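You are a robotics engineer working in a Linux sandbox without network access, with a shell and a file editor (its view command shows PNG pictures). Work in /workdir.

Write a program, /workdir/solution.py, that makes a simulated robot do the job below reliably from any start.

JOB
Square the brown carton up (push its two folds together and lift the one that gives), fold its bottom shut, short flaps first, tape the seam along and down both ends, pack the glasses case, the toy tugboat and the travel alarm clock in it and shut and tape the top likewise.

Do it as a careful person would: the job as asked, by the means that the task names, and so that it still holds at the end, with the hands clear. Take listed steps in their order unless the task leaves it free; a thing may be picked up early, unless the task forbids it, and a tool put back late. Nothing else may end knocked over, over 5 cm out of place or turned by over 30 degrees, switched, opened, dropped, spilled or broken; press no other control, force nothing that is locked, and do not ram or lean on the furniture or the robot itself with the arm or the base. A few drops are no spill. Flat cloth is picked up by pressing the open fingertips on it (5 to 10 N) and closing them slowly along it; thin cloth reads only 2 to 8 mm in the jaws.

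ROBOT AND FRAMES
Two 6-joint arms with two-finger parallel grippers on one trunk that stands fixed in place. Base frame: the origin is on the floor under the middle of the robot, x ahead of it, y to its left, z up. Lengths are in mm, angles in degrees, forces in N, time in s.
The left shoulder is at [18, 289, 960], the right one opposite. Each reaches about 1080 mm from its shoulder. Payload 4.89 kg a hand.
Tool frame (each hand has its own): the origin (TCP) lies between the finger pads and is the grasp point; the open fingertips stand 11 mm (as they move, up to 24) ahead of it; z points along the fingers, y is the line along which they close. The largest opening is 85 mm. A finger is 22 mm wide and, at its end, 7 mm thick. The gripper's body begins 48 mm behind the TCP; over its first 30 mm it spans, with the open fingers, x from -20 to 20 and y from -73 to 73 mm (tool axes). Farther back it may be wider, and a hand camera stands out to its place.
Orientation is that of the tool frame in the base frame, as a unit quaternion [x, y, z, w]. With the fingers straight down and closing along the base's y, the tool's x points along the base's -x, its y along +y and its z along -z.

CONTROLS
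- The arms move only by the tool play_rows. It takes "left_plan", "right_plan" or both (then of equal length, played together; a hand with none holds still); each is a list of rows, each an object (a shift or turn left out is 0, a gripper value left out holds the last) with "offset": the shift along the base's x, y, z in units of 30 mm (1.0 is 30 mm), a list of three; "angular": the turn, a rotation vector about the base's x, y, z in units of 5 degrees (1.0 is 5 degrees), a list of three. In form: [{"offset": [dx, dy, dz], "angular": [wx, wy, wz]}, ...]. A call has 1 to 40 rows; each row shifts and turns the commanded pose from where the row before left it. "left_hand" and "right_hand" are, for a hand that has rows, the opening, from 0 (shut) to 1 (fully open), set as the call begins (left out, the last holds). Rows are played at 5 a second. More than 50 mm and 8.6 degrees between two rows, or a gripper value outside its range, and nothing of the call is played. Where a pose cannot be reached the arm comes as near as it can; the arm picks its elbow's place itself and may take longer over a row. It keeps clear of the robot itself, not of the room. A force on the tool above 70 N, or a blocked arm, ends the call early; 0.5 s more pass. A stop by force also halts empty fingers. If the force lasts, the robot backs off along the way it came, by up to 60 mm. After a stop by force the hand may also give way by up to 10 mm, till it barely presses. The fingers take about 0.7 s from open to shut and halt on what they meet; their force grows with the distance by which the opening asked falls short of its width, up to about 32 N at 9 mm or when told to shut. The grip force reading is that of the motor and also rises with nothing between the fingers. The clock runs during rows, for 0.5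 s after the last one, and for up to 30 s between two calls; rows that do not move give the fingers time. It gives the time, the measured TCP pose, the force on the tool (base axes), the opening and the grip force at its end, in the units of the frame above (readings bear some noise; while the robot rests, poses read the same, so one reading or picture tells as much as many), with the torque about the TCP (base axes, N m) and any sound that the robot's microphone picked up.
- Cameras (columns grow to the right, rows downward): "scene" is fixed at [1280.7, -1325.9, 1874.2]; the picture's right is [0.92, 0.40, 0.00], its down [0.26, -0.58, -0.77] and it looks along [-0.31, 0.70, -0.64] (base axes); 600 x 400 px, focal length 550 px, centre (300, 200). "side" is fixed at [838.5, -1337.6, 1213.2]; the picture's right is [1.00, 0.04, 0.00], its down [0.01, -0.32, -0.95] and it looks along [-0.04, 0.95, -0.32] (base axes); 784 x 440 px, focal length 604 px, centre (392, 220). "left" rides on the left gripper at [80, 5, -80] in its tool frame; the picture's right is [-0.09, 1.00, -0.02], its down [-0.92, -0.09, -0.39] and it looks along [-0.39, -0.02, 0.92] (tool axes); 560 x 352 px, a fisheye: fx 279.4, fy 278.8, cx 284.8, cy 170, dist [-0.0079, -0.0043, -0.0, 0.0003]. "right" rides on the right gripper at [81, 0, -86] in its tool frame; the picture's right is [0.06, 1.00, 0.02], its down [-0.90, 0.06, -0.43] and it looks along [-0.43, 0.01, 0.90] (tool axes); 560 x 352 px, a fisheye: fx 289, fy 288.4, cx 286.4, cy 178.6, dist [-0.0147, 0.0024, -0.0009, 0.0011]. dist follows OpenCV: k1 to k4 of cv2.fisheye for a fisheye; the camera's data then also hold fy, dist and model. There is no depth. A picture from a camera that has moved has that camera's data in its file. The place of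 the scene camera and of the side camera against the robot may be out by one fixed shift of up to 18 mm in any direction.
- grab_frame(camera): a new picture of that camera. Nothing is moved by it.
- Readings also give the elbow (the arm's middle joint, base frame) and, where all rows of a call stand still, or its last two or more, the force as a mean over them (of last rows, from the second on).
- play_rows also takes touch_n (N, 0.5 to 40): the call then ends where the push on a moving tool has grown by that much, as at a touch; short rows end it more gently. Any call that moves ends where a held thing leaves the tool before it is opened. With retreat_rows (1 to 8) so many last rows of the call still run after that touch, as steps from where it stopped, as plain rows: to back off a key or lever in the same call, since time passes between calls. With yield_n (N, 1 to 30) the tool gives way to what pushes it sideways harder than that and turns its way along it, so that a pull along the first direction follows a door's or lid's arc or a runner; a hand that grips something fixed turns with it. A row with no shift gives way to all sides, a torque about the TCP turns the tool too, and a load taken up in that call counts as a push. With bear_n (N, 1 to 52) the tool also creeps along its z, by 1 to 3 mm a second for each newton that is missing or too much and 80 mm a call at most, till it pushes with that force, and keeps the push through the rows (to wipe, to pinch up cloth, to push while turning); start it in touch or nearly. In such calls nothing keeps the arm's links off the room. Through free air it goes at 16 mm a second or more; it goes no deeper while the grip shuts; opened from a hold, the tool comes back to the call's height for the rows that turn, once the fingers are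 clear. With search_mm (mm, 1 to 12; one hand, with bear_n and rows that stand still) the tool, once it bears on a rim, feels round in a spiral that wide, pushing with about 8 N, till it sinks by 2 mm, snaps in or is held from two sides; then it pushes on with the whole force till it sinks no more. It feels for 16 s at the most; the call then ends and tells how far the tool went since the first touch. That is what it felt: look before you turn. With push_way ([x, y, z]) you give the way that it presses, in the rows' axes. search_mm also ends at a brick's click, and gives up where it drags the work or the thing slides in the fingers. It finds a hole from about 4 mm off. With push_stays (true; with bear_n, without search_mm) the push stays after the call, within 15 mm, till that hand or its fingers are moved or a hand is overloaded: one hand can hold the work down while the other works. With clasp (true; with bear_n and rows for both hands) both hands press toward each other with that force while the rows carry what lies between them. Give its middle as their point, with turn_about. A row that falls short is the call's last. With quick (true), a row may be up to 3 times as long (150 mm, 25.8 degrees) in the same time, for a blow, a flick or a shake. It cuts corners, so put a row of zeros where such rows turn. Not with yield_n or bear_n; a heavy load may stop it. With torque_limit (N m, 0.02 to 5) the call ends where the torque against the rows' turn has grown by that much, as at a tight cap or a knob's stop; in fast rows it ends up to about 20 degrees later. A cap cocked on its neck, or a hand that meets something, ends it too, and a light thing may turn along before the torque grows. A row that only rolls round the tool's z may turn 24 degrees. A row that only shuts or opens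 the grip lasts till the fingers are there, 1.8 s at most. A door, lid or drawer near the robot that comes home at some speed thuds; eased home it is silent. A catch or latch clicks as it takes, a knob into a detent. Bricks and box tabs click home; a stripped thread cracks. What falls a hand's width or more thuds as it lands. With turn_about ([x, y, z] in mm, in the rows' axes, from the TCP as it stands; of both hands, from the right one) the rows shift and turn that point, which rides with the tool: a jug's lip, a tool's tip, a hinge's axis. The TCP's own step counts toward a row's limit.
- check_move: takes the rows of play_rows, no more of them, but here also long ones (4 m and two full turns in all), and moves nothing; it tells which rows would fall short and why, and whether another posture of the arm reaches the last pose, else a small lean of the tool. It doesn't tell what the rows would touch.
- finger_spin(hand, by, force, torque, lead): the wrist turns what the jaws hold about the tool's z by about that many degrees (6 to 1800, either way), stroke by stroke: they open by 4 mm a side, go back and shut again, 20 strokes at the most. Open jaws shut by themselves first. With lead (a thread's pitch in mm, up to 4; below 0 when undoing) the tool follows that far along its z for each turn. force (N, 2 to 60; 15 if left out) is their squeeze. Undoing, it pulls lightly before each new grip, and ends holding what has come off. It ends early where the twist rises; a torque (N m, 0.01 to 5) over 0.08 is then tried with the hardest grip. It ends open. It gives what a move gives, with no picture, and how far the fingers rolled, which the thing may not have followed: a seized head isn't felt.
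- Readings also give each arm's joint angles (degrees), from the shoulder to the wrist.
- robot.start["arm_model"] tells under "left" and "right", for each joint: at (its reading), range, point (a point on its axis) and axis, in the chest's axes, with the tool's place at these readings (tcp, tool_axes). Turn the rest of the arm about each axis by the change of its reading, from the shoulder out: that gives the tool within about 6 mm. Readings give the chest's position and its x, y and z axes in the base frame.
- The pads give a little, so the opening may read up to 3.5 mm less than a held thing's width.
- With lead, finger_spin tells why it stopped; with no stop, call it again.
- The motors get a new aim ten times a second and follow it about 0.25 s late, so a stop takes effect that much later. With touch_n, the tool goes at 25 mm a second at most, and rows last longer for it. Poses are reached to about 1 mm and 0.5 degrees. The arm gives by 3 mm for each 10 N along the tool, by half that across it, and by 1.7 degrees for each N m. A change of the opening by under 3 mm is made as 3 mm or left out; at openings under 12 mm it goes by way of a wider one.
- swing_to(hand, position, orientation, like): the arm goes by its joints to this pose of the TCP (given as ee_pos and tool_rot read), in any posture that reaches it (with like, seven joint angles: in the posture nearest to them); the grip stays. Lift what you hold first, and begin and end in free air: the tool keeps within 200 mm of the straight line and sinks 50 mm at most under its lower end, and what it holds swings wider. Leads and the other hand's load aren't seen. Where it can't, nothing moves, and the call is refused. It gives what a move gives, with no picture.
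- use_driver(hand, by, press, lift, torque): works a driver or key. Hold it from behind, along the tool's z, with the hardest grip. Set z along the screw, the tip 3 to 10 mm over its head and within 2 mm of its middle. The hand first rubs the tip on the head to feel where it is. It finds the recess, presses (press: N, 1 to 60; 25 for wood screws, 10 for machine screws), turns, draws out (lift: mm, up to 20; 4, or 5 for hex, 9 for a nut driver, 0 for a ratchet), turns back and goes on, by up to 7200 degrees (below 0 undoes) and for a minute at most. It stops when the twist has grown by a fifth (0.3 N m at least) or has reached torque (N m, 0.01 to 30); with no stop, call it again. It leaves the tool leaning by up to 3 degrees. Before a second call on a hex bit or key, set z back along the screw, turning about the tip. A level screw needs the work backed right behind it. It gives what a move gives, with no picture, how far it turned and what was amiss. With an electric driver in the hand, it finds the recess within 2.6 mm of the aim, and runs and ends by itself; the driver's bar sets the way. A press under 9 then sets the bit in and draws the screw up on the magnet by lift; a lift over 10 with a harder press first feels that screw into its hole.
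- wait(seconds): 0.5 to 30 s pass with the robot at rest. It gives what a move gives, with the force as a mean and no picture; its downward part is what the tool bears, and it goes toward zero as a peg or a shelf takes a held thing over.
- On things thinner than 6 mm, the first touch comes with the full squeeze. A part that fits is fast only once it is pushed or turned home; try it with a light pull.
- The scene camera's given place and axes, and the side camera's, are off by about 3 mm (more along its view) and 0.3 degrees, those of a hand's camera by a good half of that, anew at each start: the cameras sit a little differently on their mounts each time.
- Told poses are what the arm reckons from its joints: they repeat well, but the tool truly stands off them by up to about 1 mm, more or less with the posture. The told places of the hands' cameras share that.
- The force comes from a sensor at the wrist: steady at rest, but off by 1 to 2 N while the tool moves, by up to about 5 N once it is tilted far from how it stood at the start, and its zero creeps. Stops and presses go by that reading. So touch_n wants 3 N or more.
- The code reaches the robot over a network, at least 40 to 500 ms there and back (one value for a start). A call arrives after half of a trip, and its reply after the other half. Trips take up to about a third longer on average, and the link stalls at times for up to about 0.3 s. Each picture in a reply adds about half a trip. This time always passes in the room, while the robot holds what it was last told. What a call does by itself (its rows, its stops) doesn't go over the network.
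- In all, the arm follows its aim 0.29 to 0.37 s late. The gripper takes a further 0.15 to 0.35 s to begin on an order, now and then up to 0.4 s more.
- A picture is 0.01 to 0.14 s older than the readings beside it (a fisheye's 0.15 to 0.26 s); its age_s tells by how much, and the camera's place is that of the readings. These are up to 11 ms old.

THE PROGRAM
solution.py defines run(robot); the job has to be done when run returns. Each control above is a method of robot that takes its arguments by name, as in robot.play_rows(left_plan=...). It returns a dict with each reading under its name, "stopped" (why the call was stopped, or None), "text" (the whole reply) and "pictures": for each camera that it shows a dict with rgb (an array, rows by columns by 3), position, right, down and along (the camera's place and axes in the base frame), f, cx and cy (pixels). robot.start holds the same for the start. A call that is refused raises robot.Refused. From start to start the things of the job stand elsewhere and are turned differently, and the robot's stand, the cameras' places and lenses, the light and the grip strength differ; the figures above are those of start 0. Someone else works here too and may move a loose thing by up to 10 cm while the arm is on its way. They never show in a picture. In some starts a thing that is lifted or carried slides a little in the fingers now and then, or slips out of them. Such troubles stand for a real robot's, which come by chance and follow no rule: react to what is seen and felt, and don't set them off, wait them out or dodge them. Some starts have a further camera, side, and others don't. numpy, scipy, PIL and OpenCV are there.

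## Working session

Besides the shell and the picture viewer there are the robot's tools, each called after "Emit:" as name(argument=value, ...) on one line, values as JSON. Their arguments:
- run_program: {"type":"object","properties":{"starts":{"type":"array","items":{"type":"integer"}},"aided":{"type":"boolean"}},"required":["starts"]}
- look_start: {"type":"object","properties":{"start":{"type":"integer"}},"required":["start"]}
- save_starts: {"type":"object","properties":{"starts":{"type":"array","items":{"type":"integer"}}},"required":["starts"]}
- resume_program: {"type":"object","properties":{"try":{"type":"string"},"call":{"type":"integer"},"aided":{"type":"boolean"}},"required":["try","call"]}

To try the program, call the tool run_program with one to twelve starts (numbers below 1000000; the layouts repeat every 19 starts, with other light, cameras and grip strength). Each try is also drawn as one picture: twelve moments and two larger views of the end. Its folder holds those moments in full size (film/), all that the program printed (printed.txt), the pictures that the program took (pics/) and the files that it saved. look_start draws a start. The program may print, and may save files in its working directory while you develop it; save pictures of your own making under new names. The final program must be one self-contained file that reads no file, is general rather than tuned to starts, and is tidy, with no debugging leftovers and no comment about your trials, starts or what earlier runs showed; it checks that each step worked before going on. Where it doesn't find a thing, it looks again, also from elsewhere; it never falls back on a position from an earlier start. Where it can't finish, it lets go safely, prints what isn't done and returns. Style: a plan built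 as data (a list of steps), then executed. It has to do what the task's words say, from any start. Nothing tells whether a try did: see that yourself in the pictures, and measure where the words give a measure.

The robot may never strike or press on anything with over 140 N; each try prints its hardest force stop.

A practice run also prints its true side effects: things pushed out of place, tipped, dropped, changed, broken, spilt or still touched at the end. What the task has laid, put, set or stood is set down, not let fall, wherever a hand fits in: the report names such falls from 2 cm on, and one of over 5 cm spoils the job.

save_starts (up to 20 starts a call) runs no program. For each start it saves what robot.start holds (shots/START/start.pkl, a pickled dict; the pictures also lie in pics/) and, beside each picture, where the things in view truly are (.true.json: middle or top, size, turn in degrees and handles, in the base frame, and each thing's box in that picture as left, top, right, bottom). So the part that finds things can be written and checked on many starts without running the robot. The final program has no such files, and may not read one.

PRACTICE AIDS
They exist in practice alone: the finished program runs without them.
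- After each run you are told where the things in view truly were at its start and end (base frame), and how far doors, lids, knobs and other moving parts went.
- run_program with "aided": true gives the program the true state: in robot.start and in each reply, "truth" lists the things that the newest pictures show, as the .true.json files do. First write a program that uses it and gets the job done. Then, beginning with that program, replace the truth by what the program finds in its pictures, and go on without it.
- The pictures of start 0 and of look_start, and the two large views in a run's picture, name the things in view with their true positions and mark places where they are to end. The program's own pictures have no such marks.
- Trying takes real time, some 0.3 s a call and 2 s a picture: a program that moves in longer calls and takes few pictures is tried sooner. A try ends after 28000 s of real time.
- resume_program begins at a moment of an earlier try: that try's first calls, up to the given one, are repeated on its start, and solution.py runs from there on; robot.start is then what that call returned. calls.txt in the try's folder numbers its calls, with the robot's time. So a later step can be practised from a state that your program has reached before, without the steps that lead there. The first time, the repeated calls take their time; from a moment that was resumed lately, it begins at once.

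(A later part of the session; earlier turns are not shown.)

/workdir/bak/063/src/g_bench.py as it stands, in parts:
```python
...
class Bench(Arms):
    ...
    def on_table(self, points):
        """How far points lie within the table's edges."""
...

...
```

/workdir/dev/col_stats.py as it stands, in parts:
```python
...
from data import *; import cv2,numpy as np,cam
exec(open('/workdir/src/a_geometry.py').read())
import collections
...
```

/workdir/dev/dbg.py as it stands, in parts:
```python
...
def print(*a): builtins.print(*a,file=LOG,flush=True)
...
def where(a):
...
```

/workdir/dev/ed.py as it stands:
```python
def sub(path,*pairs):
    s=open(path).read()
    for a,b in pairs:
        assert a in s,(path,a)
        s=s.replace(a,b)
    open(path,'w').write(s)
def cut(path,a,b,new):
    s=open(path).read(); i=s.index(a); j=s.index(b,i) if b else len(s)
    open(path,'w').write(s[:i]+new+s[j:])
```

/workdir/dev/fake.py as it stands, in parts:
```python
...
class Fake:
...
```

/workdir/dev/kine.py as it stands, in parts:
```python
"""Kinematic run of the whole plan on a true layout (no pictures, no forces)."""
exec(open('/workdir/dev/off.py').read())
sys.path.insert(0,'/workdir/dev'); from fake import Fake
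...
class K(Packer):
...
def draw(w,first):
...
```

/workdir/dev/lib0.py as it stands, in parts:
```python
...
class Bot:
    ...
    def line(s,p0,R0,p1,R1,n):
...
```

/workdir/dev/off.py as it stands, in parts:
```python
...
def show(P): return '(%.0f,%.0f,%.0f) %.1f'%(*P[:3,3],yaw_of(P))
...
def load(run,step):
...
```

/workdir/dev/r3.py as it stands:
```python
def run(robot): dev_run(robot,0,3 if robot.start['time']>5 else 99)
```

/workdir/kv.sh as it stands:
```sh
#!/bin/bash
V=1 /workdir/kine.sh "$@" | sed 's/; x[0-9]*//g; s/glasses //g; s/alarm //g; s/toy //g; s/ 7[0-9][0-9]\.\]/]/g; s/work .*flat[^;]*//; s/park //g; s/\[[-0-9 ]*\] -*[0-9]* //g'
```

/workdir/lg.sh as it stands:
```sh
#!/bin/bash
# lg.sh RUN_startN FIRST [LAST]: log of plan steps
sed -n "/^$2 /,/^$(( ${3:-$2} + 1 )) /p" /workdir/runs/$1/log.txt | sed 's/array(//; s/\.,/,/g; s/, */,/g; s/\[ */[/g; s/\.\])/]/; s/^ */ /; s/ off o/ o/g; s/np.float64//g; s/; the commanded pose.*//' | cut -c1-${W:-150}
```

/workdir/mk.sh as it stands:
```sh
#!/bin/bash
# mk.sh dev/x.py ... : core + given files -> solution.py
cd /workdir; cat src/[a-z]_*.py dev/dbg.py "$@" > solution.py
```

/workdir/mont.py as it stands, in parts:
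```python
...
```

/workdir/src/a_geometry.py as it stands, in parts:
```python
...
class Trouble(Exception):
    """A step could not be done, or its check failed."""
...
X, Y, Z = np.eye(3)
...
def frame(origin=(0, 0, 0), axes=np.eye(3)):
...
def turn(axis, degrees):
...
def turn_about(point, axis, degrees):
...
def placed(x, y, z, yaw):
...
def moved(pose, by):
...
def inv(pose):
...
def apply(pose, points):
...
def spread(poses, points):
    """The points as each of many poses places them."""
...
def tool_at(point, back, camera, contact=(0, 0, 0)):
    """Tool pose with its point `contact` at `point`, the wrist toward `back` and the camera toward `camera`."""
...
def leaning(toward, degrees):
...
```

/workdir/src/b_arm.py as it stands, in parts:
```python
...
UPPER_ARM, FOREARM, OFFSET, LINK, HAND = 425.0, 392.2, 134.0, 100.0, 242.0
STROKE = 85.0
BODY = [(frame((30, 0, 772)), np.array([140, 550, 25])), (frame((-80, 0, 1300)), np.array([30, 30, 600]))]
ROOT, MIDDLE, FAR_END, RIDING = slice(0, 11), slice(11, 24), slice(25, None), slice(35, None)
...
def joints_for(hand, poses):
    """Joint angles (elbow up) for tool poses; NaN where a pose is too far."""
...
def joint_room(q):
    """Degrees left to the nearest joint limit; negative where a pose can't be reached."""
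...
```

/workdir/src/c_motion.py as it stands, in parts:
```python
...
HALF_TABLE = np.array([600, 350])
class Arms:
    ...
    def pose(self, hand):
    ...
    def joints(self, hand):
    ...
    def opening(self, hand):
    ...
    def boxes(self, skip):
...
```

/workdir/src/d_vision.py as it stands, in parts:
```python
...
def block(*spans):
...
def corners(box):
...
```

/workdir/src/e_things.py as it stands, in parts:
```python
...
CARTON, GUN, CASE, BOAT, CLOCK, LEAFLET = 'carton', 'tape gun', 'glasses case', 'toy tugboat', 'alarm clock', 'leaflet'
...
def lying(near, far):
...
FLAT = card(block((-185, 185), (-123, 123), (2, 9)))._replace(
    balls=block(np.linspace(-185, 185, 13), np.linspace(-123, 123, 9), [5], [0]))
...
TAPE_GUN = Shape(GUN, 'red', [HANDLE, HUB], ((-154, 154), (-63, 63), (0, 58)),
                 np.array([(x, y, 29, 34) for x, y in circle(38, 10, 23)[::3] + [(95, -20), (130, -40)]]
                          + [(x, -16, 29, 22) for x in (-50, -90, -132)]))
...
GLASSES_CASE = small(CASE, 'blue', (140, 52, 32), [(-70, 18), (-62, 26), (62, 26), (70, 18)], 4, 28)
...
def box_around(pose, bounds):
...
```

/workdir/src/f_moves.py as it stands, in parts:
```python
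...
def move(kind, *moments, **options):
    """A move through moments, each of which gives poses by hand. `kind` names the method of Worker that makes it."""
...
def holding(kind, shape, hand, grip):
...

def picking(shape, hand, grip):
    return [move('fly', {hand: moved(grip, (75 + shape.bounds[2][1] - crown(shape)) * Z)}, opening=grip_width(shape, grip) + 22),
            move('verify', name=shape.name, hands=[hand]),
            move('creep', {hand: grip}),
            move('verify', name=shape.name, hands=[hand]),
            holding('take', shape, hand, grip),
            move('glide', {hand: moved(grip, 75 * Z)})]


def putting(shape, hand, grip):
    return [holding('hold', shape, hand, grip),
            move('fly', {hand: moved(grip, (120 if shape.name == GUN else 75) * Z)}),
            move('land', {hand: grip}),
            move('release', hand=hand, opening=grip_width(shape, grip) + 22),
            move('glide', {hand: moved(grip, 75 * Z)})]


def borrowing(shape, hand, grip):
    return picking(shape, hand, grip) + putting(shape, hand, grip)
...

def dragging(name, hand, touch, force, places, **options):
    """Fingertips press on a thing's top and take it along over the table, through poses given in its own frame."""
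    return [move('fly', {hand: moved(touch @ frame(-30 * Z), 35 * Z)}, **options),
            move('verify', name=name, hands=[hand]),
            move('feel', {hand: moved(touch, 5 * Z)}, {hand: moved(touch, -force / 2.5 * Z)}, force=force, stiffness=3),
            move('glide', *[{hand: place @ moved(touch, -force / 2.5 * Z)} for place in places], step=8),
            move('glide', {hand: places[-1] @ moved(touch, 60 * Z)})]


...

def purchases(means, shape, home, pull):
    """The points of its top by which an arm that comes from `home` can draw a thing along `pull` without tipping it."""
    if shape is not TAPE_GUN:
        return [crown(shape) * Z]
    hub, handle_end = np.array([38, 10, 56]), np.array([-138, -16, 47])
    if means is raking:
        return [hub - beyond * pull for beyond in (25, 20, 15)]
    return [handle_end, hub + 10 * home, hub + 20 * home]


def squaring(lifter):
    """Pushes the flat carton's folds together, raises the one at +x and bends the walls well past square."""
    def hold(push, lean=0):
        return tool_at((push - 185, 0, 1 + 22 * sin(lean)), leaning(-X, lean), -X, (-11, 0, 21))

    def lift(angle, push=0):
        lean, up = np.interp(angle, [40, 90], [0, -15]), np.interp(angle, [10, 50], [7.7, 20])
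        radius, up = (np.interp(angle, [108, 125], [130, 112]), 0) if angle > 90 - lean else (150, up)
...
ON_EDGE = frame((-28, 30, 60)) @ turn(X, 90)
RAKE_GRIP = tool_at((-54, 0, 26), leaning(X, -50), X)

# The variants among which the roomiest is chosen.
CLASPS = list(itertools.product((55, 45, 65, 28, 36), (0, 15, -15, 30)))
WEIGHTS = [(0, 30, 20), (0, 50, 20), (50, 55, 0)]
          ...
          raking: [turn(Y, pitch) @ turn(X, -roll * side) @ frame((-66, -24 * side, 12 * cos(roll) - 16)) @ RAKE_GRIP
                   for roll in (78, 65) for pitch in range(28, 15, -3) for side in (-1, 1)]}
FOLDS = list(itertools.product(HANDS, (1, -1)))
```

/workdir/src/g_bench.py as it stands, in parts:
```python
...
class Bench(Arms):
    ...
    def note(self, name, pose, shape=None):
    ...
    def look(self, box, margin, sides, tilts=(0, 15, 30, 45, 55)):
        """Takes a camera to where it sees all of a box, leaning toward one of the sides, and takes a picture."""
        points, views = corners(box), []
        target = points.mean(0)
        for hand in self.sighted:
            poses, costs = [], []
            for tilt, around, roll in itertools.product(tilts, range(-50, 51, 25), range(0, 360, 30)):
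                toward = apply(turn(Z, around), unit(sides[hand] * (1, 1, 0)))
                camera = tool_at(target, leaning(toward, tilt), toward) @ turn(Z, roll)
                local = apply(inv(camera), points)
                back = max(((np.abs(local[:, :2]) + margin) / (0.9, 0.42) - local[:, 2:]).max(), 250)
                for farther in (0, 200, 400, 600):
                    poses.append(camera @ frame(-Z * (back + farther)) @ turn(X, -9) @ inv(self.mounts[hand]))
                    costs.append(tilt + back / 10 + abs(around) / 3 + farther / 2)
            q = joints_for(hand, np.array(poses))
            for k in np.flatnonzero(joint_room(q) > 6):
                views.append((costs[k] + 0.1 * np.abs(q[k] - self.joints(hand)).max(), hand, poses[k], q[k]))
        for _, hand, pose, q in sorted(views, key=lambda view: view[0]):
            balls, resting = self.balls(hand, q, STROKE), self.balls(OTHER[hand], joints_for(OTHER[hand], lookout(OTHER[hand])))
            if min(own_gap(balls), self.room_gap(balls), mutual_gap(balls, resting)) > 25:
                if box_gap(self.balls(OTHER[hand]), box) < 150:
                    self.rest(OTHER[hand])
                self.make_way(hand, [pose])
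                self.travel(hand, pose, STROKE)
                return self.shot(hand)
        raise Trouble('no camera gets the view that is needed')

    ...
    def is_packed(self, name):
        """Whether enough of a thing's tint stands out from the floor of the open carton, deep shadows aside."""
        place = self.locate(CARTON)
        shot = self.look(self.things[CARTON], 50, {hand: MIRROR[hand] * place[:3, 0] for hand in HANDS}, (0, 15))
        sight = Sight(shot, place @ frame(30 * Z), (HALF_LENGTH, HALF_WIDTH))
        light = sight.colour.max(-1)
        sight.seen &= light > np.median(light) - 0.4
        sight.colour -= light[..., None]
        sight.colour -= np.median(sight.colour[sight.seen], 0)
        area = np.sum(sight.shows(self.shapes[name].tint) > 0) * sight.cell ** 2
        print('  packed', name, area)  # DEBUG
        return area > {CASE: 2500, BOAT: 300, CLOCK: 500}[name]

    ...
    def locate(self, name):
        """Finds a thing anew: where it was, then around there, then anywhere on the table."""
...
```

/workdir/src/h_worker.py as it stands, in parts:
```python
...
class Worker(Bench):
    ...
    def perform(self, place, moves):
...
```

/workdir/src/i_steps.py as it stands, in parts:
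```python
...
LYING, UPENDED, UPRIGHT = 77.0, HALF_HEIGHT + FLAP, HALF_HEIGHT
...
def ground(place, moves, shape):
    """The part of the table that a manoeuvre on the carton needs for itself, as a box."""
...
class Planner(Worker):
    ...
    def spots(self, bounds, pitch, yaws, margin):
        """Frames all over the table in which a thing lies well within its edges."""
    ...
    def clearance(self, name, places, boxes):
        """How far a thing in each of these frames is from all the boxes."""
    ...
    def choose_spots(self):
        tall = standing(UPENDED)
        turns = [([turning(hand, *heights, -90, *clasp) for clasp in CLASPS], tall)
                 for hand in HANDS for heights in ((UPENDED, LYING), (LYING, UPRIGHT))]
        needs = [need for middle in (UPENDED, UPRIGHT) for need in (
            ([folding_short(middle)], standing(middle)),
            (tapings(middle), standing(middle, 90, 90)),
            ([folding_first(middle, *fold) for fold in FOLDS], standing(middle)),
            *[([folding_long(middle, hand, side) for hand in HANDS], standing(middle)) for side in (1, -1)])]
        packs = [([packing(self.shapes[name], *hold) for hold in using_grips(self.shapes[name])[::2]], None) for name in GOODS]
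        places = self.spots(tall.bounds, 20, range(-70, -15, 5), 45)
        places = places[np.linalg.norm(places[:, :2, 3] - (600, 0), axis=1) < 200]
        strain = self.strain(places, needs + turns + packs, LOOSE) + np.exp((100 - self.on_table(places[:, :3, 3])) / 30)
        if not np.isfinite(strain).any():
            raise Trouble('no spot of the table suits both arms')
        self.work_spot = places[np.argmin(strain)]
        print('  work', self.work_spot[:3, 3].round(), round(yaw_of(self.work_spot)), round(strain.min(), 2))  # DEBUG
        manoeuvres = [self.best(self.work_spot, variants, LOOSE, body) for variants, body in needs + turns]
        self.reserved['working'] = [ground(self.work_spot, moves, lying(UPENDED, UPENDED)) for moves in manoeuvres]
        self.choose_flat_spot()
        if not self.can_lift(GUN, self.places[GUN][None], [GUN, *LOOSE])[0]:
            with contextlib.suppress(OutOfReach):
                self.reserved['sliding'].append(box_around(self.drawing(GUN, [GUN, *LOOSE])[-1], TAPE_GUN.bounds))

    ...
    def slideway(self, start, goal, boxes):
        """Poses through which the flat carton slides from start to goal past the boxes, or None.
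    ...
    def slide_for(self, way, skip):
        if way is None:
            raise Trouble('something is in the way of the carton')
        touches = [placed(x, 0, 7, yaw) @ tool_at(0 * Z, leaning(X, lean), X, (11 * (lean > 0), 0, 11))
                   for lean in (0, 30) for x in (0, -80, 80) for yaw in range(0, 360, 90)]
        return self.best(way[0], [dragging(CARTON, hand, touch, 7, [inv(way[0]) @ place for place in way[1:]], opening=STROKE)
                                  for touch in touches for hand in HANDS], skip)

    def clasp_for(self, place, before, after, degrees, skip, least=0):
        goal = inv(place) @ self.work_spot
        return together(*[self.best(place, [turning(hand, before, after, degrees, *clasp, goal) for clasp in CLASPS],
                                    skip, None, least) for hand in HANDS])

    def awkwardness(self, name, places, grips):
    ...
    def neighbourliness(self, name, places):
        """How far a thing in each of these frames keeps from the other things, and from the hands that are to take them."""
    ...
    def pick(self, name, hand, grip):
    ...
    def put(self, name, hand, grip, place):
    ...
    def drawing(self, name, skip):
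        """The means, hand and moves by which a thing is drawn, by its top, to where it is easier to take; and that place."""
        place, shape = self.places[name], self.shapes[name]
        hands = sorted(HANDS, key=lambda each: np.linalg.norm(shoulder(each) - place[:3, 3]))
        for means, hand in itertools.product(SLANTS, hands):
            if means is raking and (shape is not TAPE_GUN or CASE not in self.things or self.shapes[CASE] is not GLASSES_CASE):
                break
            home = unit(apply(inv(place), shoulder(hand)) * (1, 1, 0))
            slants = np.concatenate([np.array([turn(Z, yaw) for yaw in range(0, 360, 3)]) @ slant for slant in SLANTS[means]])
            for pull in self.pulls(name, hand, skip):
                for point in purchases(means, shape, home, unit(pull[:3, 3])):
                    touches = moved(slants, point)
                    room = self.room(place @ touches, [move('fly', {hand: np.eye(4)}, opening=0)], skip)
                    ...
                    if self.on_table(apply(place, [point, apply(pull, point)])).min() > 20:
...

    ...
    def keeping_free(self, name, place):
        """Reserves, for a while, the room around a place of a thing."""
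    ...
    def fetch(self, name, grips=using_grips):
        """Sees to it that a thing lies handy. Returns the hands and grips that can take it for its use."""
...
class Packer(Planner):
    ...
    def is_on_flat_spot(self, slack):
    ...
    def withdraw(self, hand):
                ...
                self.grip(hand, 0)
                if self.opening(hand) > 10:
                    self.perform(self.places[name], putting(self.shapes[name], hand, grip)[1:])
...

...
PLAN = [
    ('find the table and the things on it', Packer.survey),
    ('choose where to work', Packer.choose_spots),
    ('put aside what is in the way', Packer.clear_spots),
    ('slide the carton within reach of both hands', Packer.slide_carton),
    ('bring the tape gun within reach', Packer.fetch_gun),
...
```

```bash
cd /workdir && cat > /tmp/e.py <<'E'
import sys; sys.path.insert(0,'/workdir/dev')
from ed import sub
sub('/workdir/src/f_moves.py',
('''def picking(shape, hand, grip):
    return [''','''def scooping(hand, grip):
    """Moments in which a finger goes under a fold of the flat carton that juts over the table's edge, and raises it."""
    arc = [turn_about(-185 * X, Y, -angle) @ grip for angle in range(0, 19, 3)]
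    arc = [frame(pose[:3, 3], arc[-1][:3, :3]) for pose in arc]
    return [{hand: pose} for pose in (moved(arc[0], (60, 0, 110)), moved(arc[0], 60 * X), *arc, moved(arc[-1], 75 * Z))]


def picking(shape, hand, grip):
    if shape is FLAT:
        over, beside, under, *arc, aloft = scooping(hand, grip)
        return [move('fly', over, opening=40),
                move('verify', name=CARTON, hands=[hand]),
                move('creep', beside, under),
                move('glide', *arc, step=8),
                holding('take', shape, hand, grip),
                move('glide', aloft, step=8)]
    return ['''),
('''def putting(shape, hand, grip):
    return [''','''def putting(shape, hand, grip):
    if shape is FLAT:
        aloft, raised, *way_out = reversed(scooping(hand, grip))
        return [holding('hold', shape, hand, grip),
                move('fly', aloft),
                move('glide', raised, step=8),
                move('release', hand=hand, opening=40),
                move('glide', *way_out, step=8)]
    return ['''),
('''def dragging(name, hand, touch, force, places, **options):
    """Fingertips press on a thing's top and take it along over the table, through poses given in its own frame."""
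''','''def dragging(name, hand, touch, force, places, stiffness=3, **options):
    """Fingertips press on a thing's top and take it along over the table, through poses given in its own frame."""
    pressed = moved(touch, -1.2 * force / stiffness * Z)
'''),
('''{hand: moved(touch, -force / 2.5 * Z)}, force=force, stiffness=3),
            move('glide', *[{hand: place @ moved(touch, -force / 2.5 * Z)} for''','''{hand: pressed}, force=force, stiffness=stiffness),
            move('glide', *[{hand: place @ pressed} for'''),
('''def purchases(''','''def paddling(name, hand, touch, pull):
    """The far fold of the flat carton reaches farther still."""
    return [holding('hold', FLAT, hand, FOLD_GRIP)] + dragging(name, hand, touch, 2.6, [pull], 0.4)


def purchases('''),
('''    if means is raking:
        return [hub - beyond * pull for beyond in (25, 20, 15)]''','''    if means in RAKES:
        return [hub - beyond * pull for beyond in ((25, 20, 15) if means is raking else (35, 28))]'''),
('''RAKE_GRIP = tool_at((-54, 0, 26), leaning(X, -50), X)
''','''RAKE_GRIP = tool_at((-54, 0, 26), leaning(X, -50), X)
FOLD_GRIP = tool_at((173, 0, 9), X, Y)
RAKES = {raking: GLASSES_CASE, paddling: FLAT}
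'''),
('''for pitch in range(28, 15, -3) for side in (-1, 1)]}''','''for pitch in range(28, 15, -3) for side in (-1, 1)],
          paddling: [turn(Y, -24) @ frame(185 * X) @ FOLD_GRIP]}'''))
sub('/workdir/src/i_steps.py',
('''        touches = [placed(x, 0, 7, yaw) @ tool_at(0 * Z, leaning(X, lean), X, (11 * (lean > 0), 0, 11))
                   for lean in (0, 30) for x in (0, -80, 80) for yaw in range(0, 360, 90)]
''','''        backed = [x for x in (0, -80, 80) if self.on_table(spread(np.array(way), x * X[None])).min() > 35]
        touches = [placed(x, 0, 7, yaw) @ tool_at(0 * Z, leaning(X, lean), X, (11 * (lean > 0), 0, 11))
                   for lean in (0, 30) for x in backed for yaw in range(0, 360, 90)]
'''),
('''    def clasp_for(''','''    def slide_toward(self, goals):
        """Slides the flat carton to the first of these places that it can be slid to."""
        for goal in goals:
            try:
                moves = self.slide_for(self.slideway(self.places[CARTON], goal, self.boxes([CARTON])), [CARTON])
            except Trouble:
                continue
            self.perform(self.places[CARTON], moves)
            self.note(CARTON, goal)
            return
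        raise Trouble('there is no room to slide the carton')

    def offer_fold(self, hand):
        """Sees to it that a fold of the flat carton juts over the table's edge, so that a hand can pinch it."""
        need, slab = ([picking(FLAT, hand, FOLD_GRIP)], None), (moved(self.top, -100 * Z), np.append(HALF_TABLE, 100))
        places = self.spots(((-185, 0), (-40, 40), (0, 0)), 20, range(0, 360, 5), 45)
        places = places[self.on_table((places @ FOLD_GRIP)[:, :3, 3]) < -30]
        strain = self.strain(places, [need], [CARTON], [slab])
        for _ in range(5):
            if np.isfinite(self.strain(self.locate(CARTON)[None], [need], [CARTON], [slab])):
                return
            self.slide_toward(places[np.argsort(strain)[:np.isfinite(strain).sum()]])
        raise Trouble('the carton does not slide')

    def clasp_for('''),
('''            if means is raking and (shape is not TAPE_GUN or CASE not in self.things or self.shapes[CASE] is not GLASSES_CASE):
                break
''','''            rake = RAKES.get(means)
            if rake and (shape is not TAPE_GUN or rake.name not in self.things or self.shapes[rake.name] is not rake):
                continue
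'''),
('''        if means is raking:
            with self.keeping_free(name, goal):
                _, grip = self.fetch(CASE, lambda _: [(hand, turn(Z, yaw) @ RAKE_GRIP) for yaw in (0, 180)])[0]
            self.pick(CASE, hand, grip)
        self.perform(self.places[name], moves)
        self.note(name, goal)
        if means is raking:
            self.put(CASE, hand, grip, self.places[CASE])
''','''        if means is raking:
            with self.keeping_free(name, goal):
                holds = self.fetch(CASE, lambda _: [(hand, turn(Z, yaw) @ RAKE_GRIP) for yaw in (0, 180)])
            self.pick(CASE, *holds[0])
        elif means is paddling:
            self.offer_fold(hand)
            self.pick(CARTON, hand, FOLD_GRIP)
        self.perform(self.places[name], moves)
        self.note(name, goal)
        if self.held:
            self.put(*self.held, self.places[self.held[0]])
'''),
('''            place = self.locate(CARTON)
            if self.is_on_flat_spot(slack):
                self.reserved.pop('sliding', None)
                return
            way = self.slideway(place, self.flat_spot, self.boxes([CARTON]))
            self.perform(place, self.slide_for(way, [CARTON]))
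            self.note(CARTON, self.flat_spot)
''','''            self.locate(CARTON)
            if self.is_on_flat_spot(slack):
                self.reserved.pop('sliding', None)
                return
            self.slide_toward([self.flat_spot])
'''),
('''                if self.opening(hand) > 10:''','''                if self.opening(hand) > (2 if name == CARTON else 10):'''))
sub('/workdir/src/g_bench.py',
('''            q = joints_for(hand, np.array(poses))
            for k in np.flatnonzero(joint_room(q) > 6):
                views.append((costs[k] + 0.1 * np.abs(q[k] - self.joints(hand)).max(), hand, poses[k], q[k]))
''','''            q = joints_for(hand, np.array(poses))
            costs = costs + 0.1 * np.abs(q - self.joints(hand)).max(-1) + 5 * (q[:, 4] - EASY_BEND).clip(0)
            views += [(costs[k], hand, poses[k], q[k]) for k in np.flatnonzero(joint_room(q) > 6)]
'''))
sub('/workdir/src/b_arm.py' if 'STROKE = 85.0' in open('/workdir/src/b_arm.py').read() else '/workdir/src/a_geometry.py',('STROKE = 85.0\n','STROKE, EASY_BEND = 85.0, 135.0\n'))
E
python3 /tmp/e.py && time V=1 python3 dev/kine.py 15 | sed 's/; /\n/g' | grep -v '^x'
```

```text
15 FAIL bring the tape gun within reach: the tape gun cannot be taken sim 598 cpu 27 work [592 79 729.] -35 2.76
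flat [571 108 729.] 120 0.11
park glasses case right [500 436 729.] -135 0.76
park toy tugboat left [985 303 729.] 60 1.65
park alarm clock left [437 524 729.] -90 1.75
draw tape gun paddling left by (-126,31) to 1190
draw tape gun paddling left by (-129,-14) to 1064
draw tape gun fingering left by (-90,-94) to 997
draw tape gun fingering left by (-117,-57) to 904
draw tape gun fingering left by (-90,-94) to 863
draw tape gun fingering right by (68,-17) to 911
draw tape gun fingering right by (-70,-7) to 846
draw tape gun fingering right by (70,7) to 911
draw tape gun fingering right by (-70,-7) to 846
draw tape gun fingering right by (70,7) to 911
real	0m27.260s
user	0m26.780s
sys	0m0.543s
```

```bash
cd /workdir && cat > /tmp/k.py <<'E'
import sys; n=int(sys.argv[1]); sys.argv=['x']; N=n
exec(open('/workdir/dev/kine.py').read())
n=N
f=Fake(globals(),pickle.load(open('/workdir/shots/%d/start.pkl'%n,'rb'))); w=K(f); w.n=n
for text,step,*a in PLAN[:4]: getattr(K,step.__name__)(w,*a)
w.draw(GUN); w.draw(GUN); w.draw(GUN)
S=0.55
def px(p): return np.int32(np.stack([(750-p[...,1])*S,(1500-p[...,0])*S],-1))
im=np.full((int(1300*S),int(1200*S),3),255,'u1'); h=w.half
def hull(pts): return cv2.convexHull(px(pts))
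cv2.fillConvexPoly(im,hull(apply(w.top,block((-h[0],h[0]),(-h[1],h[1]),[0]))),(215,215,215))
for k,c in (('squaring',(230,230,150)),('working',(170,230,170))):
    for b in w.reserved[k]: cv2.fillConvexPoly(im,hull(corners(b)),c)
C={LEAFLET:(100,100,100),CARTON:(60,120,180),CASE:(200,60,0),BOAT:(0,0,200),CLOCK:(0,190,190),GUN:(0,100,255)}
for nm,c in C.items():
    for B in w.shapes[nm].bodies: cv2.polylines(im,[hull(apply(w.places[nm],B))],True,c,2)
places = w.spots(np.maximum(TAPE_GUN.bounds, -110), 30, range(0, 360, 15), 25)
res=w.clearance(GUN, places, sum(w.reserved.values(), []))-12; wk=w.clearance(GUN, places, w.reserved['working'])-12; nb=w.neighbourliness(GUN, places)-12; aw=w.awkwardness(GUN,places,using_grips)
print(len(places),(res>0).sum(),(nb>0).sum(),np.isfinite(aw).sum(),((res>0)&np.isfinite(aw)).sum(),((wk>0)&np.isfinite(aw)).sum(),((res>0)&(nb>0)&np.isfinite(aw)).sum())
for p,r,a in zip(places[np.isfinite(aw)&(wk>0)],res[np.isfinite(aw)&(wk>0)],aw[np.isfinite(aw)&(wk>0)]):
    cv2.line(im,px(p[:3,3]).tolist(),px(apply(p,25*X)).tolist(),(0,0,0) if r>0 else (255,0,255))
ok=(res>0)&np.isfinite(aw)
for k in np.argsort(np.where(ok,aw,99))[:6]: print(show(places[k]),aw[k].round(2),res[k].round(),nb[k].round())
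cv2.imwrite('/tmp/k%d.png'%n,im)
E
python3 /tmp/k.py 15 | grep -v '^x' & python3 /tmp/k.py 11 | grep -v '^x' > /tmp/o11; wait; cat /tmp/o11; python3 mont.py /tmp/a.png 2 1 /tmp/k15.png /tmp/k11.png
```

```text
  work [592.  79. 729.] -35 2.76
  flat [571. 108. 729.] 120 0.11
  park glasses case right [500. 436. 729.] -135 0.76
  park toy tugboat left [985. 303. 729.] 60 1.65
  park alarm clock left [437. 524. 729.] -90 1.75
  draw tape gun paddling left by (-126,31) to 1190
  draw tape gun paddling left by (-129,-14) to 1064
  draw tape gun fingering left by (-90,-94) to 997
6109 3137 855 77 0 0 0
(513,46,729) 75.0 inf -75.0 -39.0
(513,46,729) 90.0 inf -75.0 -39.0
(512,76,729) 75.0 inf -75.0 -39.0
(512,76,729) 90.0 inf -75.0 -39.0
(511,106,729) 75.0 inf -75.0 -39.0
(511,106,729) 90.0 inf -75.0 -39.0
  work [508.  92. 719.] -30 2.23
  flat [578. 123. 719.] 50 0.31
  park glasses case left [423. 390. 719.] -30 0.73
  park toy tugboat right [302. 478. 719.] 105 1.32
  park alarm clock left [481. 511. 719.] -105 1.1
  draw tape gun raking left by (-130,-5) to 1006
  draw tape gun fingering left by (-61,-115) to 973
  draw tape gun fingering left by (-121,-49) to 875
7689 2629 1309 113 56 65 54
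(938,129,719) 60.0 0.04 36.0 78.0
(879,68,719) 75.0 0.04 11.0 38.0
(908,129,719) 60.0 0.04 11.0 49.0
(908,99,719) 60.0 0.04 26.0 58.0
(878,98,719) 75.0 0.04 18.0 22.0
(878,98,719) 90.0 0.04 22.0 13.0
```

View /tmp/a.png

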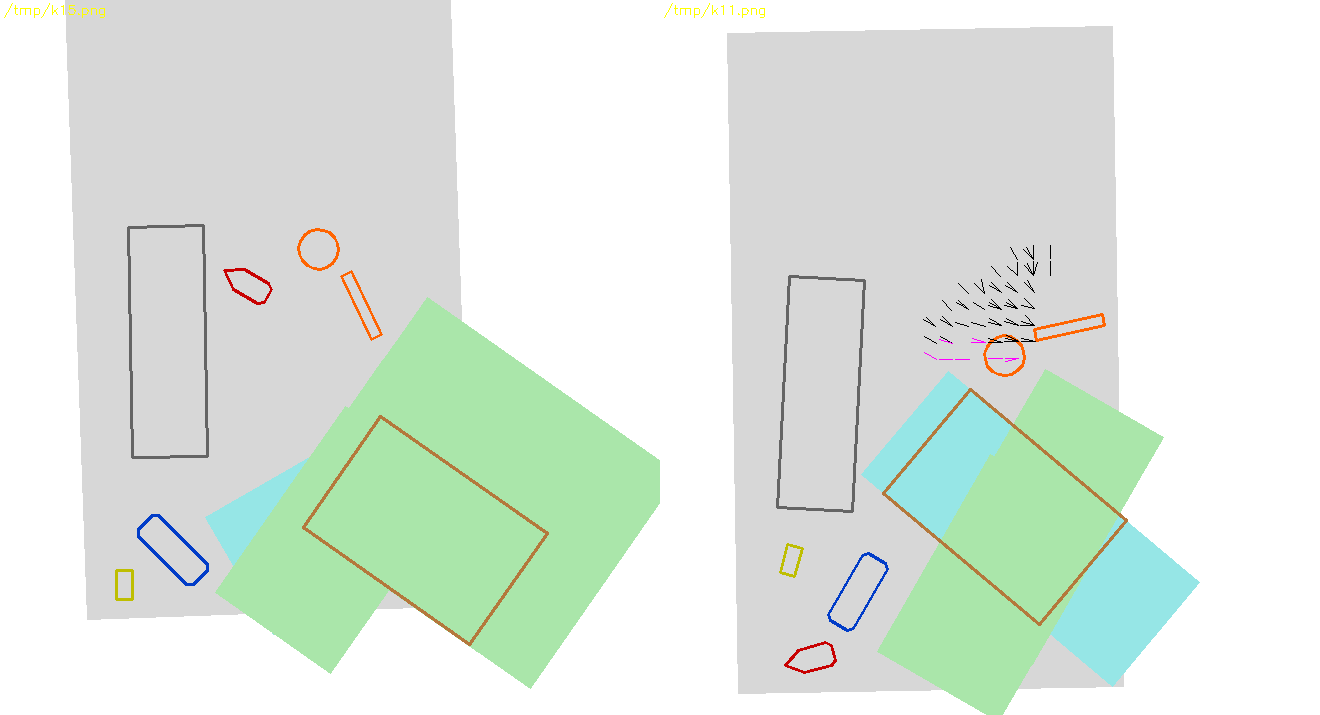

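```bash
cd /workdir; cat >> /tmp/k.py <<'E'
ok=np.isfinite(aw)
for i,b in enumerate(w.reserved['working']):
    l=inv(w.work_spot)@b[0]; print(i,(l[:3,3]-b[1]).round()[:2],(l[:3,3]+b[1]).round()[:2],(w.clearance(GUN,places[ok],[b])>12).sum())
for k in np.argsort(aw)[:40:2]: print(show(places[k]),aw[k].round(2),nb[k].round(),np.array([w.clearance(GUN,places[k],[b]) for b in w.reserved['working']]).round().astype(int))
E
python3 /tmp/k.py 15 | grep -v '^x' | tail -34
```

```text
0 [-114. -124.] [114. 124.] 65
1 [-114. -124.] [114. 124.] 65
2 [-114. -124.] [114. 124.] 65
3 [-114. -124.] [114. 124.] 65
4 [-114. -124.] [114. 124.] 65
5 [-114. -124.] [114. 124.] 65
6 [-179. -124.] [263. 124.] 17
7 [-114. -124.] [114. 124.] 65
8 [-114. -124.] [114. 124.] 65
9 [-114. -124.] [114. 124.] 65
10 [-195. -124.] [114. 124.] 63
11 [-299. -124.] [114. 132.] 60
12 [-114. -323.] [220. 124.] 38
13 [-114. -437.] [361. 124.] 3
(932,91,729) 60.0 0.04 20.0 [129 129 129 129 129 129  10 129 129 129 129 124  53 -51]
(902,90,729) 60.0 0.04 14.0 [ 99  99  99  99  99  99 -14  99  99  99  99  94  28 -51]
(931,121,729) 60.0 0.04 -5.0 [134 134 134 134 134 134  -4 134 134 134 134 128  37 -48]
(843,58,729) 90.0 0.04 19.0 [ 23  23  23  23  23  23 -27  23  23  23  23  20 -27 -51]
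(841,117,729) 90.0 0.04 9.0 [ 28  28  28  28  28  28 -36  28  28  28  28  21  -3 -51]
(873,59,729) 90.0 0.04 30.0 [ 53  53  53  53  53  53  -9  53  53  53  53  49  -9 -51]
(839,177,729) 90.0 0.04 9.0 [ 69  69  69  69  69  69 -23  69  69  69  69  61  -8 -23]
(872,89,729) 90.0 0.04 4.0 [ 52  52  52  52  52  52  -9  52  52  52  52  47  15 -51]
(842,88,729) 75.0 0.04 17.0 [ 30  30  30  30  30  30 -40  30  30  30  30  25 -10 -51]
(811,116,729) 105.0 0.06 25.0 [ -7  -7  -7  -7  -7  -7 -35  -7  -7  -7  -7 -15 -10 -51]
(812,86,729) 75.0 0.08 22.0 [  0   0   0   0   0   0 -51   0   0   0   0  -5 -34 -51]
(843,58,729) 105.0 0.1 11.0 [ 14  14  14  14  14  14 -37  14  14  14  14  13 -37 -51]
(903,60,729) 90.0 0.11 14.0 [ 83  83  83  83  83  83   9  83  83  83  83  79  10 -48]
(993,63,729) 45.0 0.12 33.0 [195 195 195 195 195 195  45 195 195 195 195 195  88 -51]
(841,117,729) 75.0 0.13 -8.0 [ 38  38  38  38  38  38 -51  38  38  38  38  31 -15 -51]
(992,93,729) 45.0 0.15 12.0 [177 177 177 177 177 177  27 177 177 177 177 177  70 -38]
(962,92,729) 45.0 0.15 1.0 [153 153 153 153 153 153   3 153 153 153 153 153  46 -51]
(842,88,729) 105.0 0.17 23.0 [ 12  12  12  12  12  12 -15  12  12  12  12   6 -13 -51]
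(902,90,729) 75.0 0.18 -11.0 [ 90  90  90  90  90  90   5  90  90  90  90  85  40 -51]
(961,122,729) 45.0 0.19 -27.0 [135 135 135 135 135 135 -15 135 135 135 135 135  28 -32]
```

```bash
cd /workdir && cat > /tmp/e.py <<'E'
import sys; sys.path.insert(0,'/workdir/dev')
from ed import sub
sub('/workdir/src/i_steps.py',
('''        self.reserved['working'] = [ground(self.work_spot, moves, lying(UPENDED, UPENDED)) for moves in manoeuvres]
''','''        self.reserved['rolling'] = [box_around(self.work_spot, lying(UPENDED, UPENDED).bounds)]
        self.reserved['working'] = [ground(self.work_spot, moves, lying(0, 0)) for moves in manoeuvres]
'''))
E
python3 /tmp/e.py && time ./kv.sh 2>&1 | sed 's/tape gun //g' | cut -c1-330
```

```text
0 ok sim 974 cpu 30 ; case left 0.45; clock right 0.74
1 ok sim 1059 cpu 33 ; case left 0.4; tugboat left 0.84; clock right 0.88; draw fingering right by (-130,-5) to 1023
2 ok sim 988 cpu 43 ; case left 0.4; tugboat left 0.76; clock left 0.43
3 ok sim 1126 cpu 31 ; case right 0.41; tugboat left 0.68; clock left 0.76; draw fingering right by (-128,20) to 986; draw fingering right by (-114,63) to 860; right 0.65
4 ok sim 956 cpu 32 ; case left 1.44; left 0.49
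5 ok sim 1034 cpu 41 ; case left 0.31; tugboat left 0.76; clock left 0.87; right 0.32
6 ok sim 1073 cpu 33 ; case left 0.4; tugboat right 0.58; clock left 0.75; draw fingering right by (-130,2) to 868; right 0.38
7 ok sim 1151 cpu 31 ; case left 0.5; tugboat left 0.6; clock left 0.78; draw raking right by (-130,3) to 1035; case right 1.03; draw fingering right by (-130,3) to 905; right 1.39
8 ok sim 1035 cpu 22 ; case right 1.36; tugboat left 0.69; clock right 0.49; draw fingering right by (-116,59) to 984
9 ok sim 959 cpu 37 ; case left 0.3; tugboat left 1.02; clock left 0.66; draw fingering right by (-129,16) to 962; draw fingering right by (-127,-29) to 835
10 ok sim 984 cpu 27 ; case left 0.31; tugboat left 0.72; clock left 0.88; draw fingering right by (-128,25) to 1003
11 ok sim 1212 cpu 30 ; case left 0.73; tugboat right 1.32; clock left 1.1; draw raking left by (-130,-5) to 1006; draw fingering left by (-61,-115) to 973; draw fingering left by (-121,-49) to 875; right 0.84
12 ok sim 956 cpu 31 ; case left 0.65; clock left 0.8
13 ok sim 974 cpu 40 ; case left 0.89; tugboat right 0.72; clock right 0.83
14 ok sim 977 cpu 26 ; case left 0.39; tugboat left 0.86; clock left 0.93; draw fingering right by (-130,5) to 998
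15 ok sim 1345 cpu 32 ; case right 0.76; tugboat left 1.65; clock left 1.75; draw paddling left by (-126,31) to 1190; draw paddling left by (-129,-14) to 1064; left 2.25; right 0.68; tugboat left 0.43
16 ok sim 1043 cpu 24 ; case left 0.62; tugboat left 0.47; clock right 0.96; draw fingering right by (-126,31) to 1019
17 ok sim 951 cpu 25 ; tugboat left 0.65; clock left 0.82; draw fingering right by (-128,25) to 960
18 ok sim 1083 cpu 27 ; case left 1.15; tugboat right 0.95; clock left 1.34; draw fingering right by (-130,-7) to 1002; right 1.01
real	5m4.883s
user	9m49.537s
sys	0m10.022s
```

```bash
cd /workdir; echo "def run(robot): dev_run(robot,0,5)" > dev/r3.py && ./mk.sh dev/r3.py
```

```text
(no output)
```

Emit:
run_program(starts=[262,224], aided=true)

```text
start 262: the program ran to its end; ended at 979 s after 308 calls; force stops 0; side effects: none; picture: runs/076_start262/film.png
truly, at the start (base frame, mm): brown carton middle [883.0, 82.0, 731.0], turned 119.0 degrees; glasses case middle [603.0, 251.0, 745.0], turned -145.0 degrees; brown carton inside top [919.0, 102.0, 808.0], turned 119.0 degrees; toy tugboat middle [703.0, -49.0, 751.0], turned 24.0 degrees; travel alarm clock middle [614.0, 59.0, 756.0], turned -160.0 degrees; brown carton right top flap middle [721.0, 205.0, 734.0], turned to -0.0 degrees (shut 90.0, open 0.0); brown carton back top flap middle [735.0, 172.0, 740.0], turned to 0.0 degrees (shut 90.0, open 0.0); leaflet middle [877.0, 473.0, 862.0], turned 1.0 degrees; brown carton back wall middle [811.0, 214.0, 740.0], turned to 178.0 degrees (shut 90.0, open 0.0); brown carton left top flap middle [827.0, 12.0, 738.0], turned to 0.0 degrees (shut 90.0, open 0.0); brown carton front top flap middle [807.0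, 41.0, 731.0], turned to 0.0 degrees (shut 90.0, open 0.0)
truly, at the end (base frame, mm): brown carton middle [625.0, 48.0, 731.0], turned -133.0 degrees; glasses case middle [500.0, 469.0, 745.0], turned -120.0 degrees; brown carton inside top [594.0, 77.0, 808.0], turned -133.0 degrees; toy tugboat middle [590.0, 441.0, 751.0], turned 75.0 degrees; travel alarm clock middle [985.0, 304.0, 756.0], turned 135.0 degrees
truly, parts that move: brown carton right top flap turns from 90 (shut) to 0 (open) degrees: -0 at the start, -0.2 to -0 on the way, -0.1 at the end; brown carton back top flap turns from 90 (shut) to 0 (open) degrees: 0 at the start, 0 to 0.6 on the way, 0.5 at the end; brown carton back wall turns from 90 (shut) to 0 (open) degrees: 178 at the start, 178 to 178 on the way, 178 at the end; brown carton left top flap turns from 90 (shut) to 0 (open) degrees: 0 at the start, 0 to 0.1 on the way, 0.1 at the end; brown carton front top flap turns from 90 (shut) to 0 (open) degrees: 0 at the start, 0 to 0.1 on the way, 0.1 at the end; brown carton left wall turns from 90 (shut) to 0 (open) degrees: 2 at the start, 2 to 2 on the way, 2 at the end; brown carton back bottom flap turns from 90 (shut) to 0 (open) degrees: 0 at the start, 0 to 0.1 on the way, 0.1 at the end; brown carton front bottom flap turns from 90 (shut) to 0 (open) degrees: 0 at the start, 0 to 0.2 on the way, 0.2 at the end
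T 2 stopped in row 6 (right hand): the held thing left the tool
T 2 stopped in row 7 (left hand): the held thing left the tool
T 4 the carton has moved
T 4 there is no room for the left arm at [ 412. -179.  847.]
T 4 there is no room for the left arm at [ 412. -178.  847.]
T 4 there is no room for the left arm at [ 412. -179.  847.]
T 4 there is no room for the left arm at [ 413. -179.  847.]
T 4 there is no room for the left arm at [ 413. -179.  847.]
T 4 there is no room for the left arm at [ 412. -178.  847.]
T 4 there is no room for the left arm at [ 413. -179.  847.]
GAVE UP

start 224: the program ran to its end; ended at 2884 s after 835 calls; force stops 0; side effects: none; picture: runs/076_start224/film.png
truly, at the start (base frame, mm): brown carton middle [883.0, 82.0, 731.0], turned 119.0 degrees; glasses case middle [603.0, 250.0, 745.0], turned -145.0 degrees; brown carton inside top [919.0, 102.0, 808.0], turned 119.0 degrees; toy tugboat middle [703.0, -50.0, 751.0], turned 24.0 degrees; travel alarm clock middle [614.0, 59.0, 756.0], turned -160.0 degrees; brown carton right top flap middle [721.0, 205.0, 734.0], turned to -0.0 degrees (shut 90.0, open 0.0); brown carton back top flap middle [735.0, 172.0, 740.0], turned to 0.0 degrees (shut 90.0, open 0.0); brown carton right wall middle [794.0, 244.0, 734.0], turned to 2.0 degrees (shut 90.0, open 0.0); brown carton back wall middle [811.0, 213.0, 740.0], turned to 178.0 degrees (shut 90.0, open 0.0); leaflet middle [878.0, 473.0, 862.0], turned 1.0 degrees; brown carton back bottom flap middle [886.0, 255.0, 740.0], turned to 0.0 degrees (shut 90.0, open 0.0)
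truly, at the end (base frame, mm): glasses case middle [494.0, 465.0, 745.0], turned -104.0 degrees; brown carton inside top [547.0, 87.0, 808.0], turned -125.0 degrees; toy tugboat middle [585.0, 436.0, 751.0], turned 75.0 degrees; travel alarm clock middle [1008.0, 270.0, 756.0], turned 120.0 degrees
truly, parts that move: brown carton right top flap turns from 90 (shut) to 0 (open) degrees: -0 at the start, -0.1 to -0 on the way, -0.1 at the end; brown carton back top flap turns from 90 (shut) to 0 (open) degrees: 0 at the start, 0 to 0.5 on the way, 0.5 at the end; brown carton right wall turns from 90 (shut) to 0 (open) degrees: 2 at the start, 2 to 2 on the way, 2 at the end; brown carton back wall turns from 90 (shut) to 0 (open) degrees: 178 at the start, 178 to 178 on the way, 178 at the end; brown carton back bottom flap turns from 90 (shut) to 0 (open) degrees: 0 at the start, 0 to 0.1 on the way, 0.1 at the end; brown carton front top flap turns from 90 (shut) to 0 (open) degrees: 0 at the start, -0.3 to 0.1 on the way, -0 at the end; brown carton left top flap turns from 90 (shut) to 0 (open) degrees: 0 at the start, 0 to 0.7 on the way, 0.4 at the end; brown carton left wall turns from 90 (shut) to 0 (open) degrees: 2 at the start, 2 to 2 on the way, 2 at the end
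T 4 the carton has moved
T 4 the left hand does not feel what it should press on
T 4 the carton has moved
T 4 the left hand does not feel what it should press on
T 4 the left arm finds no way to [1080.  213.  986.]
T 4 the carton has moved
T 4 the left hand does not feel what it should press on
T 4 the left hand does not feel what it should press on
GAVE UP
```

```bash
cd /workdir && W=125 ./lg.sh 076_start224 4 | sed 's/ | r F.*//' | head -75; echo; W=125 ./lg.sh 076_start262 4 | grep -v glide | head -16
```

```text
 4 bring the tape gun within reach t285.8
 locate gun (1372,223) 26 err -8 3 0 1.00/4534 0.75/10299 0.63/10140 0.55/9769
 draw tape gun paddling left by (-126,32) to 1198
 locate carton (576,107) 123  0.97/35024
 verify carton -0.39
 feel l F[1.8,0.8,6.4] off[0.0,0.0,6.6] o86  t313
 glide l F[1.8,-1.9,5.4] o85  t320
 glide l F[0.2,0.4,-0.9] o85  t322
 locate carton (508,18) -21  0.99/26395
 verify carton -0.24
 feel l F[1.4,-0.1,7.3] off[0.0,0.0,6.1] o86  t344
 glide l F[-2.3,-1.5,6.3] o85  t349
 glide l F[0.1,0.2,-0.6] o85  t352
 locate carton (537,-2) -147  1.00/26643
 verify carton -0.28
 feel l F[1.0,-1.0,6.2] off[0.0,0.0,6.2] o86  t370
 glide l F[-2.1,1.6,6.0] o86  t375
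 glide l F[0.1,-0.1,-0.8] o85  t377
 locate carton (530,-6) 48  0.96/26039
 verify carton -0.27
 feel l F[0.1,-2.6,7.2] off[0.0,0.0,5.8] o86  t396
 glide l F[-1.8,1.1,5.5] o86  t400
 glide l F[-0.0,-0.3,-0.8] o85  t403
 locate carton (531,-5) -127  0.95/26148
 verify carton 0.05
 glide l F[1.1,-0.2,-0.8] o40  t441
 take l F[1.1,-0.2,-0.6] o8 g42
 glide l F[0.7,-0.2,-1.3] o8  t447
 verify tape gun -0.88
 feel l F[-0.1,0.2,2.1] off[0.0,0.0,-4.1] o8  t480
 glide l F[0.3,-0.1,-0.1] o8  t485
 glide l F[-0.2,0.1,-0.3] o8  t487
 glide l F[0.4,0.2,-0.1] o8  t514
 glide l F[-0.0,0.1,-0.0] o40  t527
 locate gun (1365,226) 26  1.00/3949 0.52/6587 0.48/6960 0.53/6338
 locate gun (1366,225) 26 err -4 -2 0 1.00/4251 0.51/7356 0.41/7592 0.53/7321
 draw tape gun paddling left by (-126,31) to 1191
 locate carton (529,1) -127  1.00/26696
 verify carton 0.31
 glide l F[0.6,-0.2,-0.7] o40  t572
 take l F[0.6,-0.2,-0.4] o8 g43
 glide l F[0.5,-0.3,-1.7] o8  t578
 verify tape gun 0.05
 feel l F[0.4,0.5,2.2] off[0.0,0.0,-2.4] o8  t609
 glide l F[0.7,0.1,-0.1] o8  t614
 glide l F[0.5,0.4,-0.3] o8  t616
 glide l F[0.1,0.0,-0.1] o8  t641
 glide l F[-0.0,-0.2,-0.1] o40  t654
 locate gun (1365,226) 26  1.00/3975 0.51/6655 0.48/6998 0.55/6409
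 locate gun (1366,225) 26 err -4 -2 0 1.00/4253 0.52/7352 0.41/7613 0.53/7280
 draw tape gun paddling left by (-126,31) to 1191
 locate carton (532,6) 53  1.00/27108
 verify carton 0.30
 glide l F[0.3,0.1,-0.5] o40  t699
 take l F[0.4,0.1,-0.3] o8 g42
 glide l F[0.3,-0.1,-1.1] o8  t705
 verify tape gun 0.02
 feel l F[-0.1,0.7,2.2] off[0.0,0.0,-7.5] o8  t735
 glide l F[0.1,0.4,-0.5] o8  t740
 glide l F[0.1,0.7,-0.4] o8  t742
 glide l F[-0.1,0.2,-0.2] o8  t767
 glide l F[0.4,0.0,0.0] o40  t780
 locate gun (1365,226) 26  1.00/3944 0.52/6528 0.48/6927 0.54/6389
 locate gun (1366,225) 26 err -4 -2 0 1.00/4270 0.52/7348 0.41/7587 0.52/7257
 draw tape gun paddling left by (-126,32) to 1191
 locate carton (535,12) -127  0.99/27637
 verify carton 0.21
 glide l F[0.5,-0.2,-0.5] o40  t825
 take l F[0.7,-0.3,-0.1] o8 g42
 glide l F[0.5,-0.1,-1.3] o8  t832
 verify tape gun -0.04
 feel l F[-0.0,0.5,2.0] off[0.0,0.0,-0.1] o8  t859
 glide l F[0.5,0.1,0.5] o8  t864
 glide l F[-0.1,0.2,-0.0] o8  t866
 glide l F[-0.2,0.1,0.1] o8  t888

 4 bring the tape gun within reach t368.3
 locate gun (1368,222) 25 err -4 3 1 0.98/5400 0.49/10049 0.38/7880 0.54/10278
 draw tape gun paddling left by (-126,33) to 1193
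 locate carton (575,109) -60  0.97/35477
 verify carton -0.67
 feel l F[1.9,1.7,7.9] off[0.0,0.0,5.9] o86  t393
 locate carton (526,-17) -143  1.00/24376
 verify carton -0.74
 feel l F[0.7,-1.5,7.6] off[0.0,0.0,6.3] o86  t422
 locate carton (540,-22) 51  0.98/25303
 verify carton -0.19
 take l F[0.5,-0.1,-0.2] o8 g41 | r F[0.1,-1.5,1.2] o85 g0  t471
 verify tape gun -0.61
 feel l F[-0.3,-0.4,2.0] off[0.0,0.0,-0.7] o8  t503
 locate gun (1361,223) 26  1.00/4097 0.53/7156 0.52/7690 0.55/6492
 locate gun (1362,223) 26 err 1 -1 -0 0.99/4379 0.52/7783 0.43/8176 0.54/7507
```

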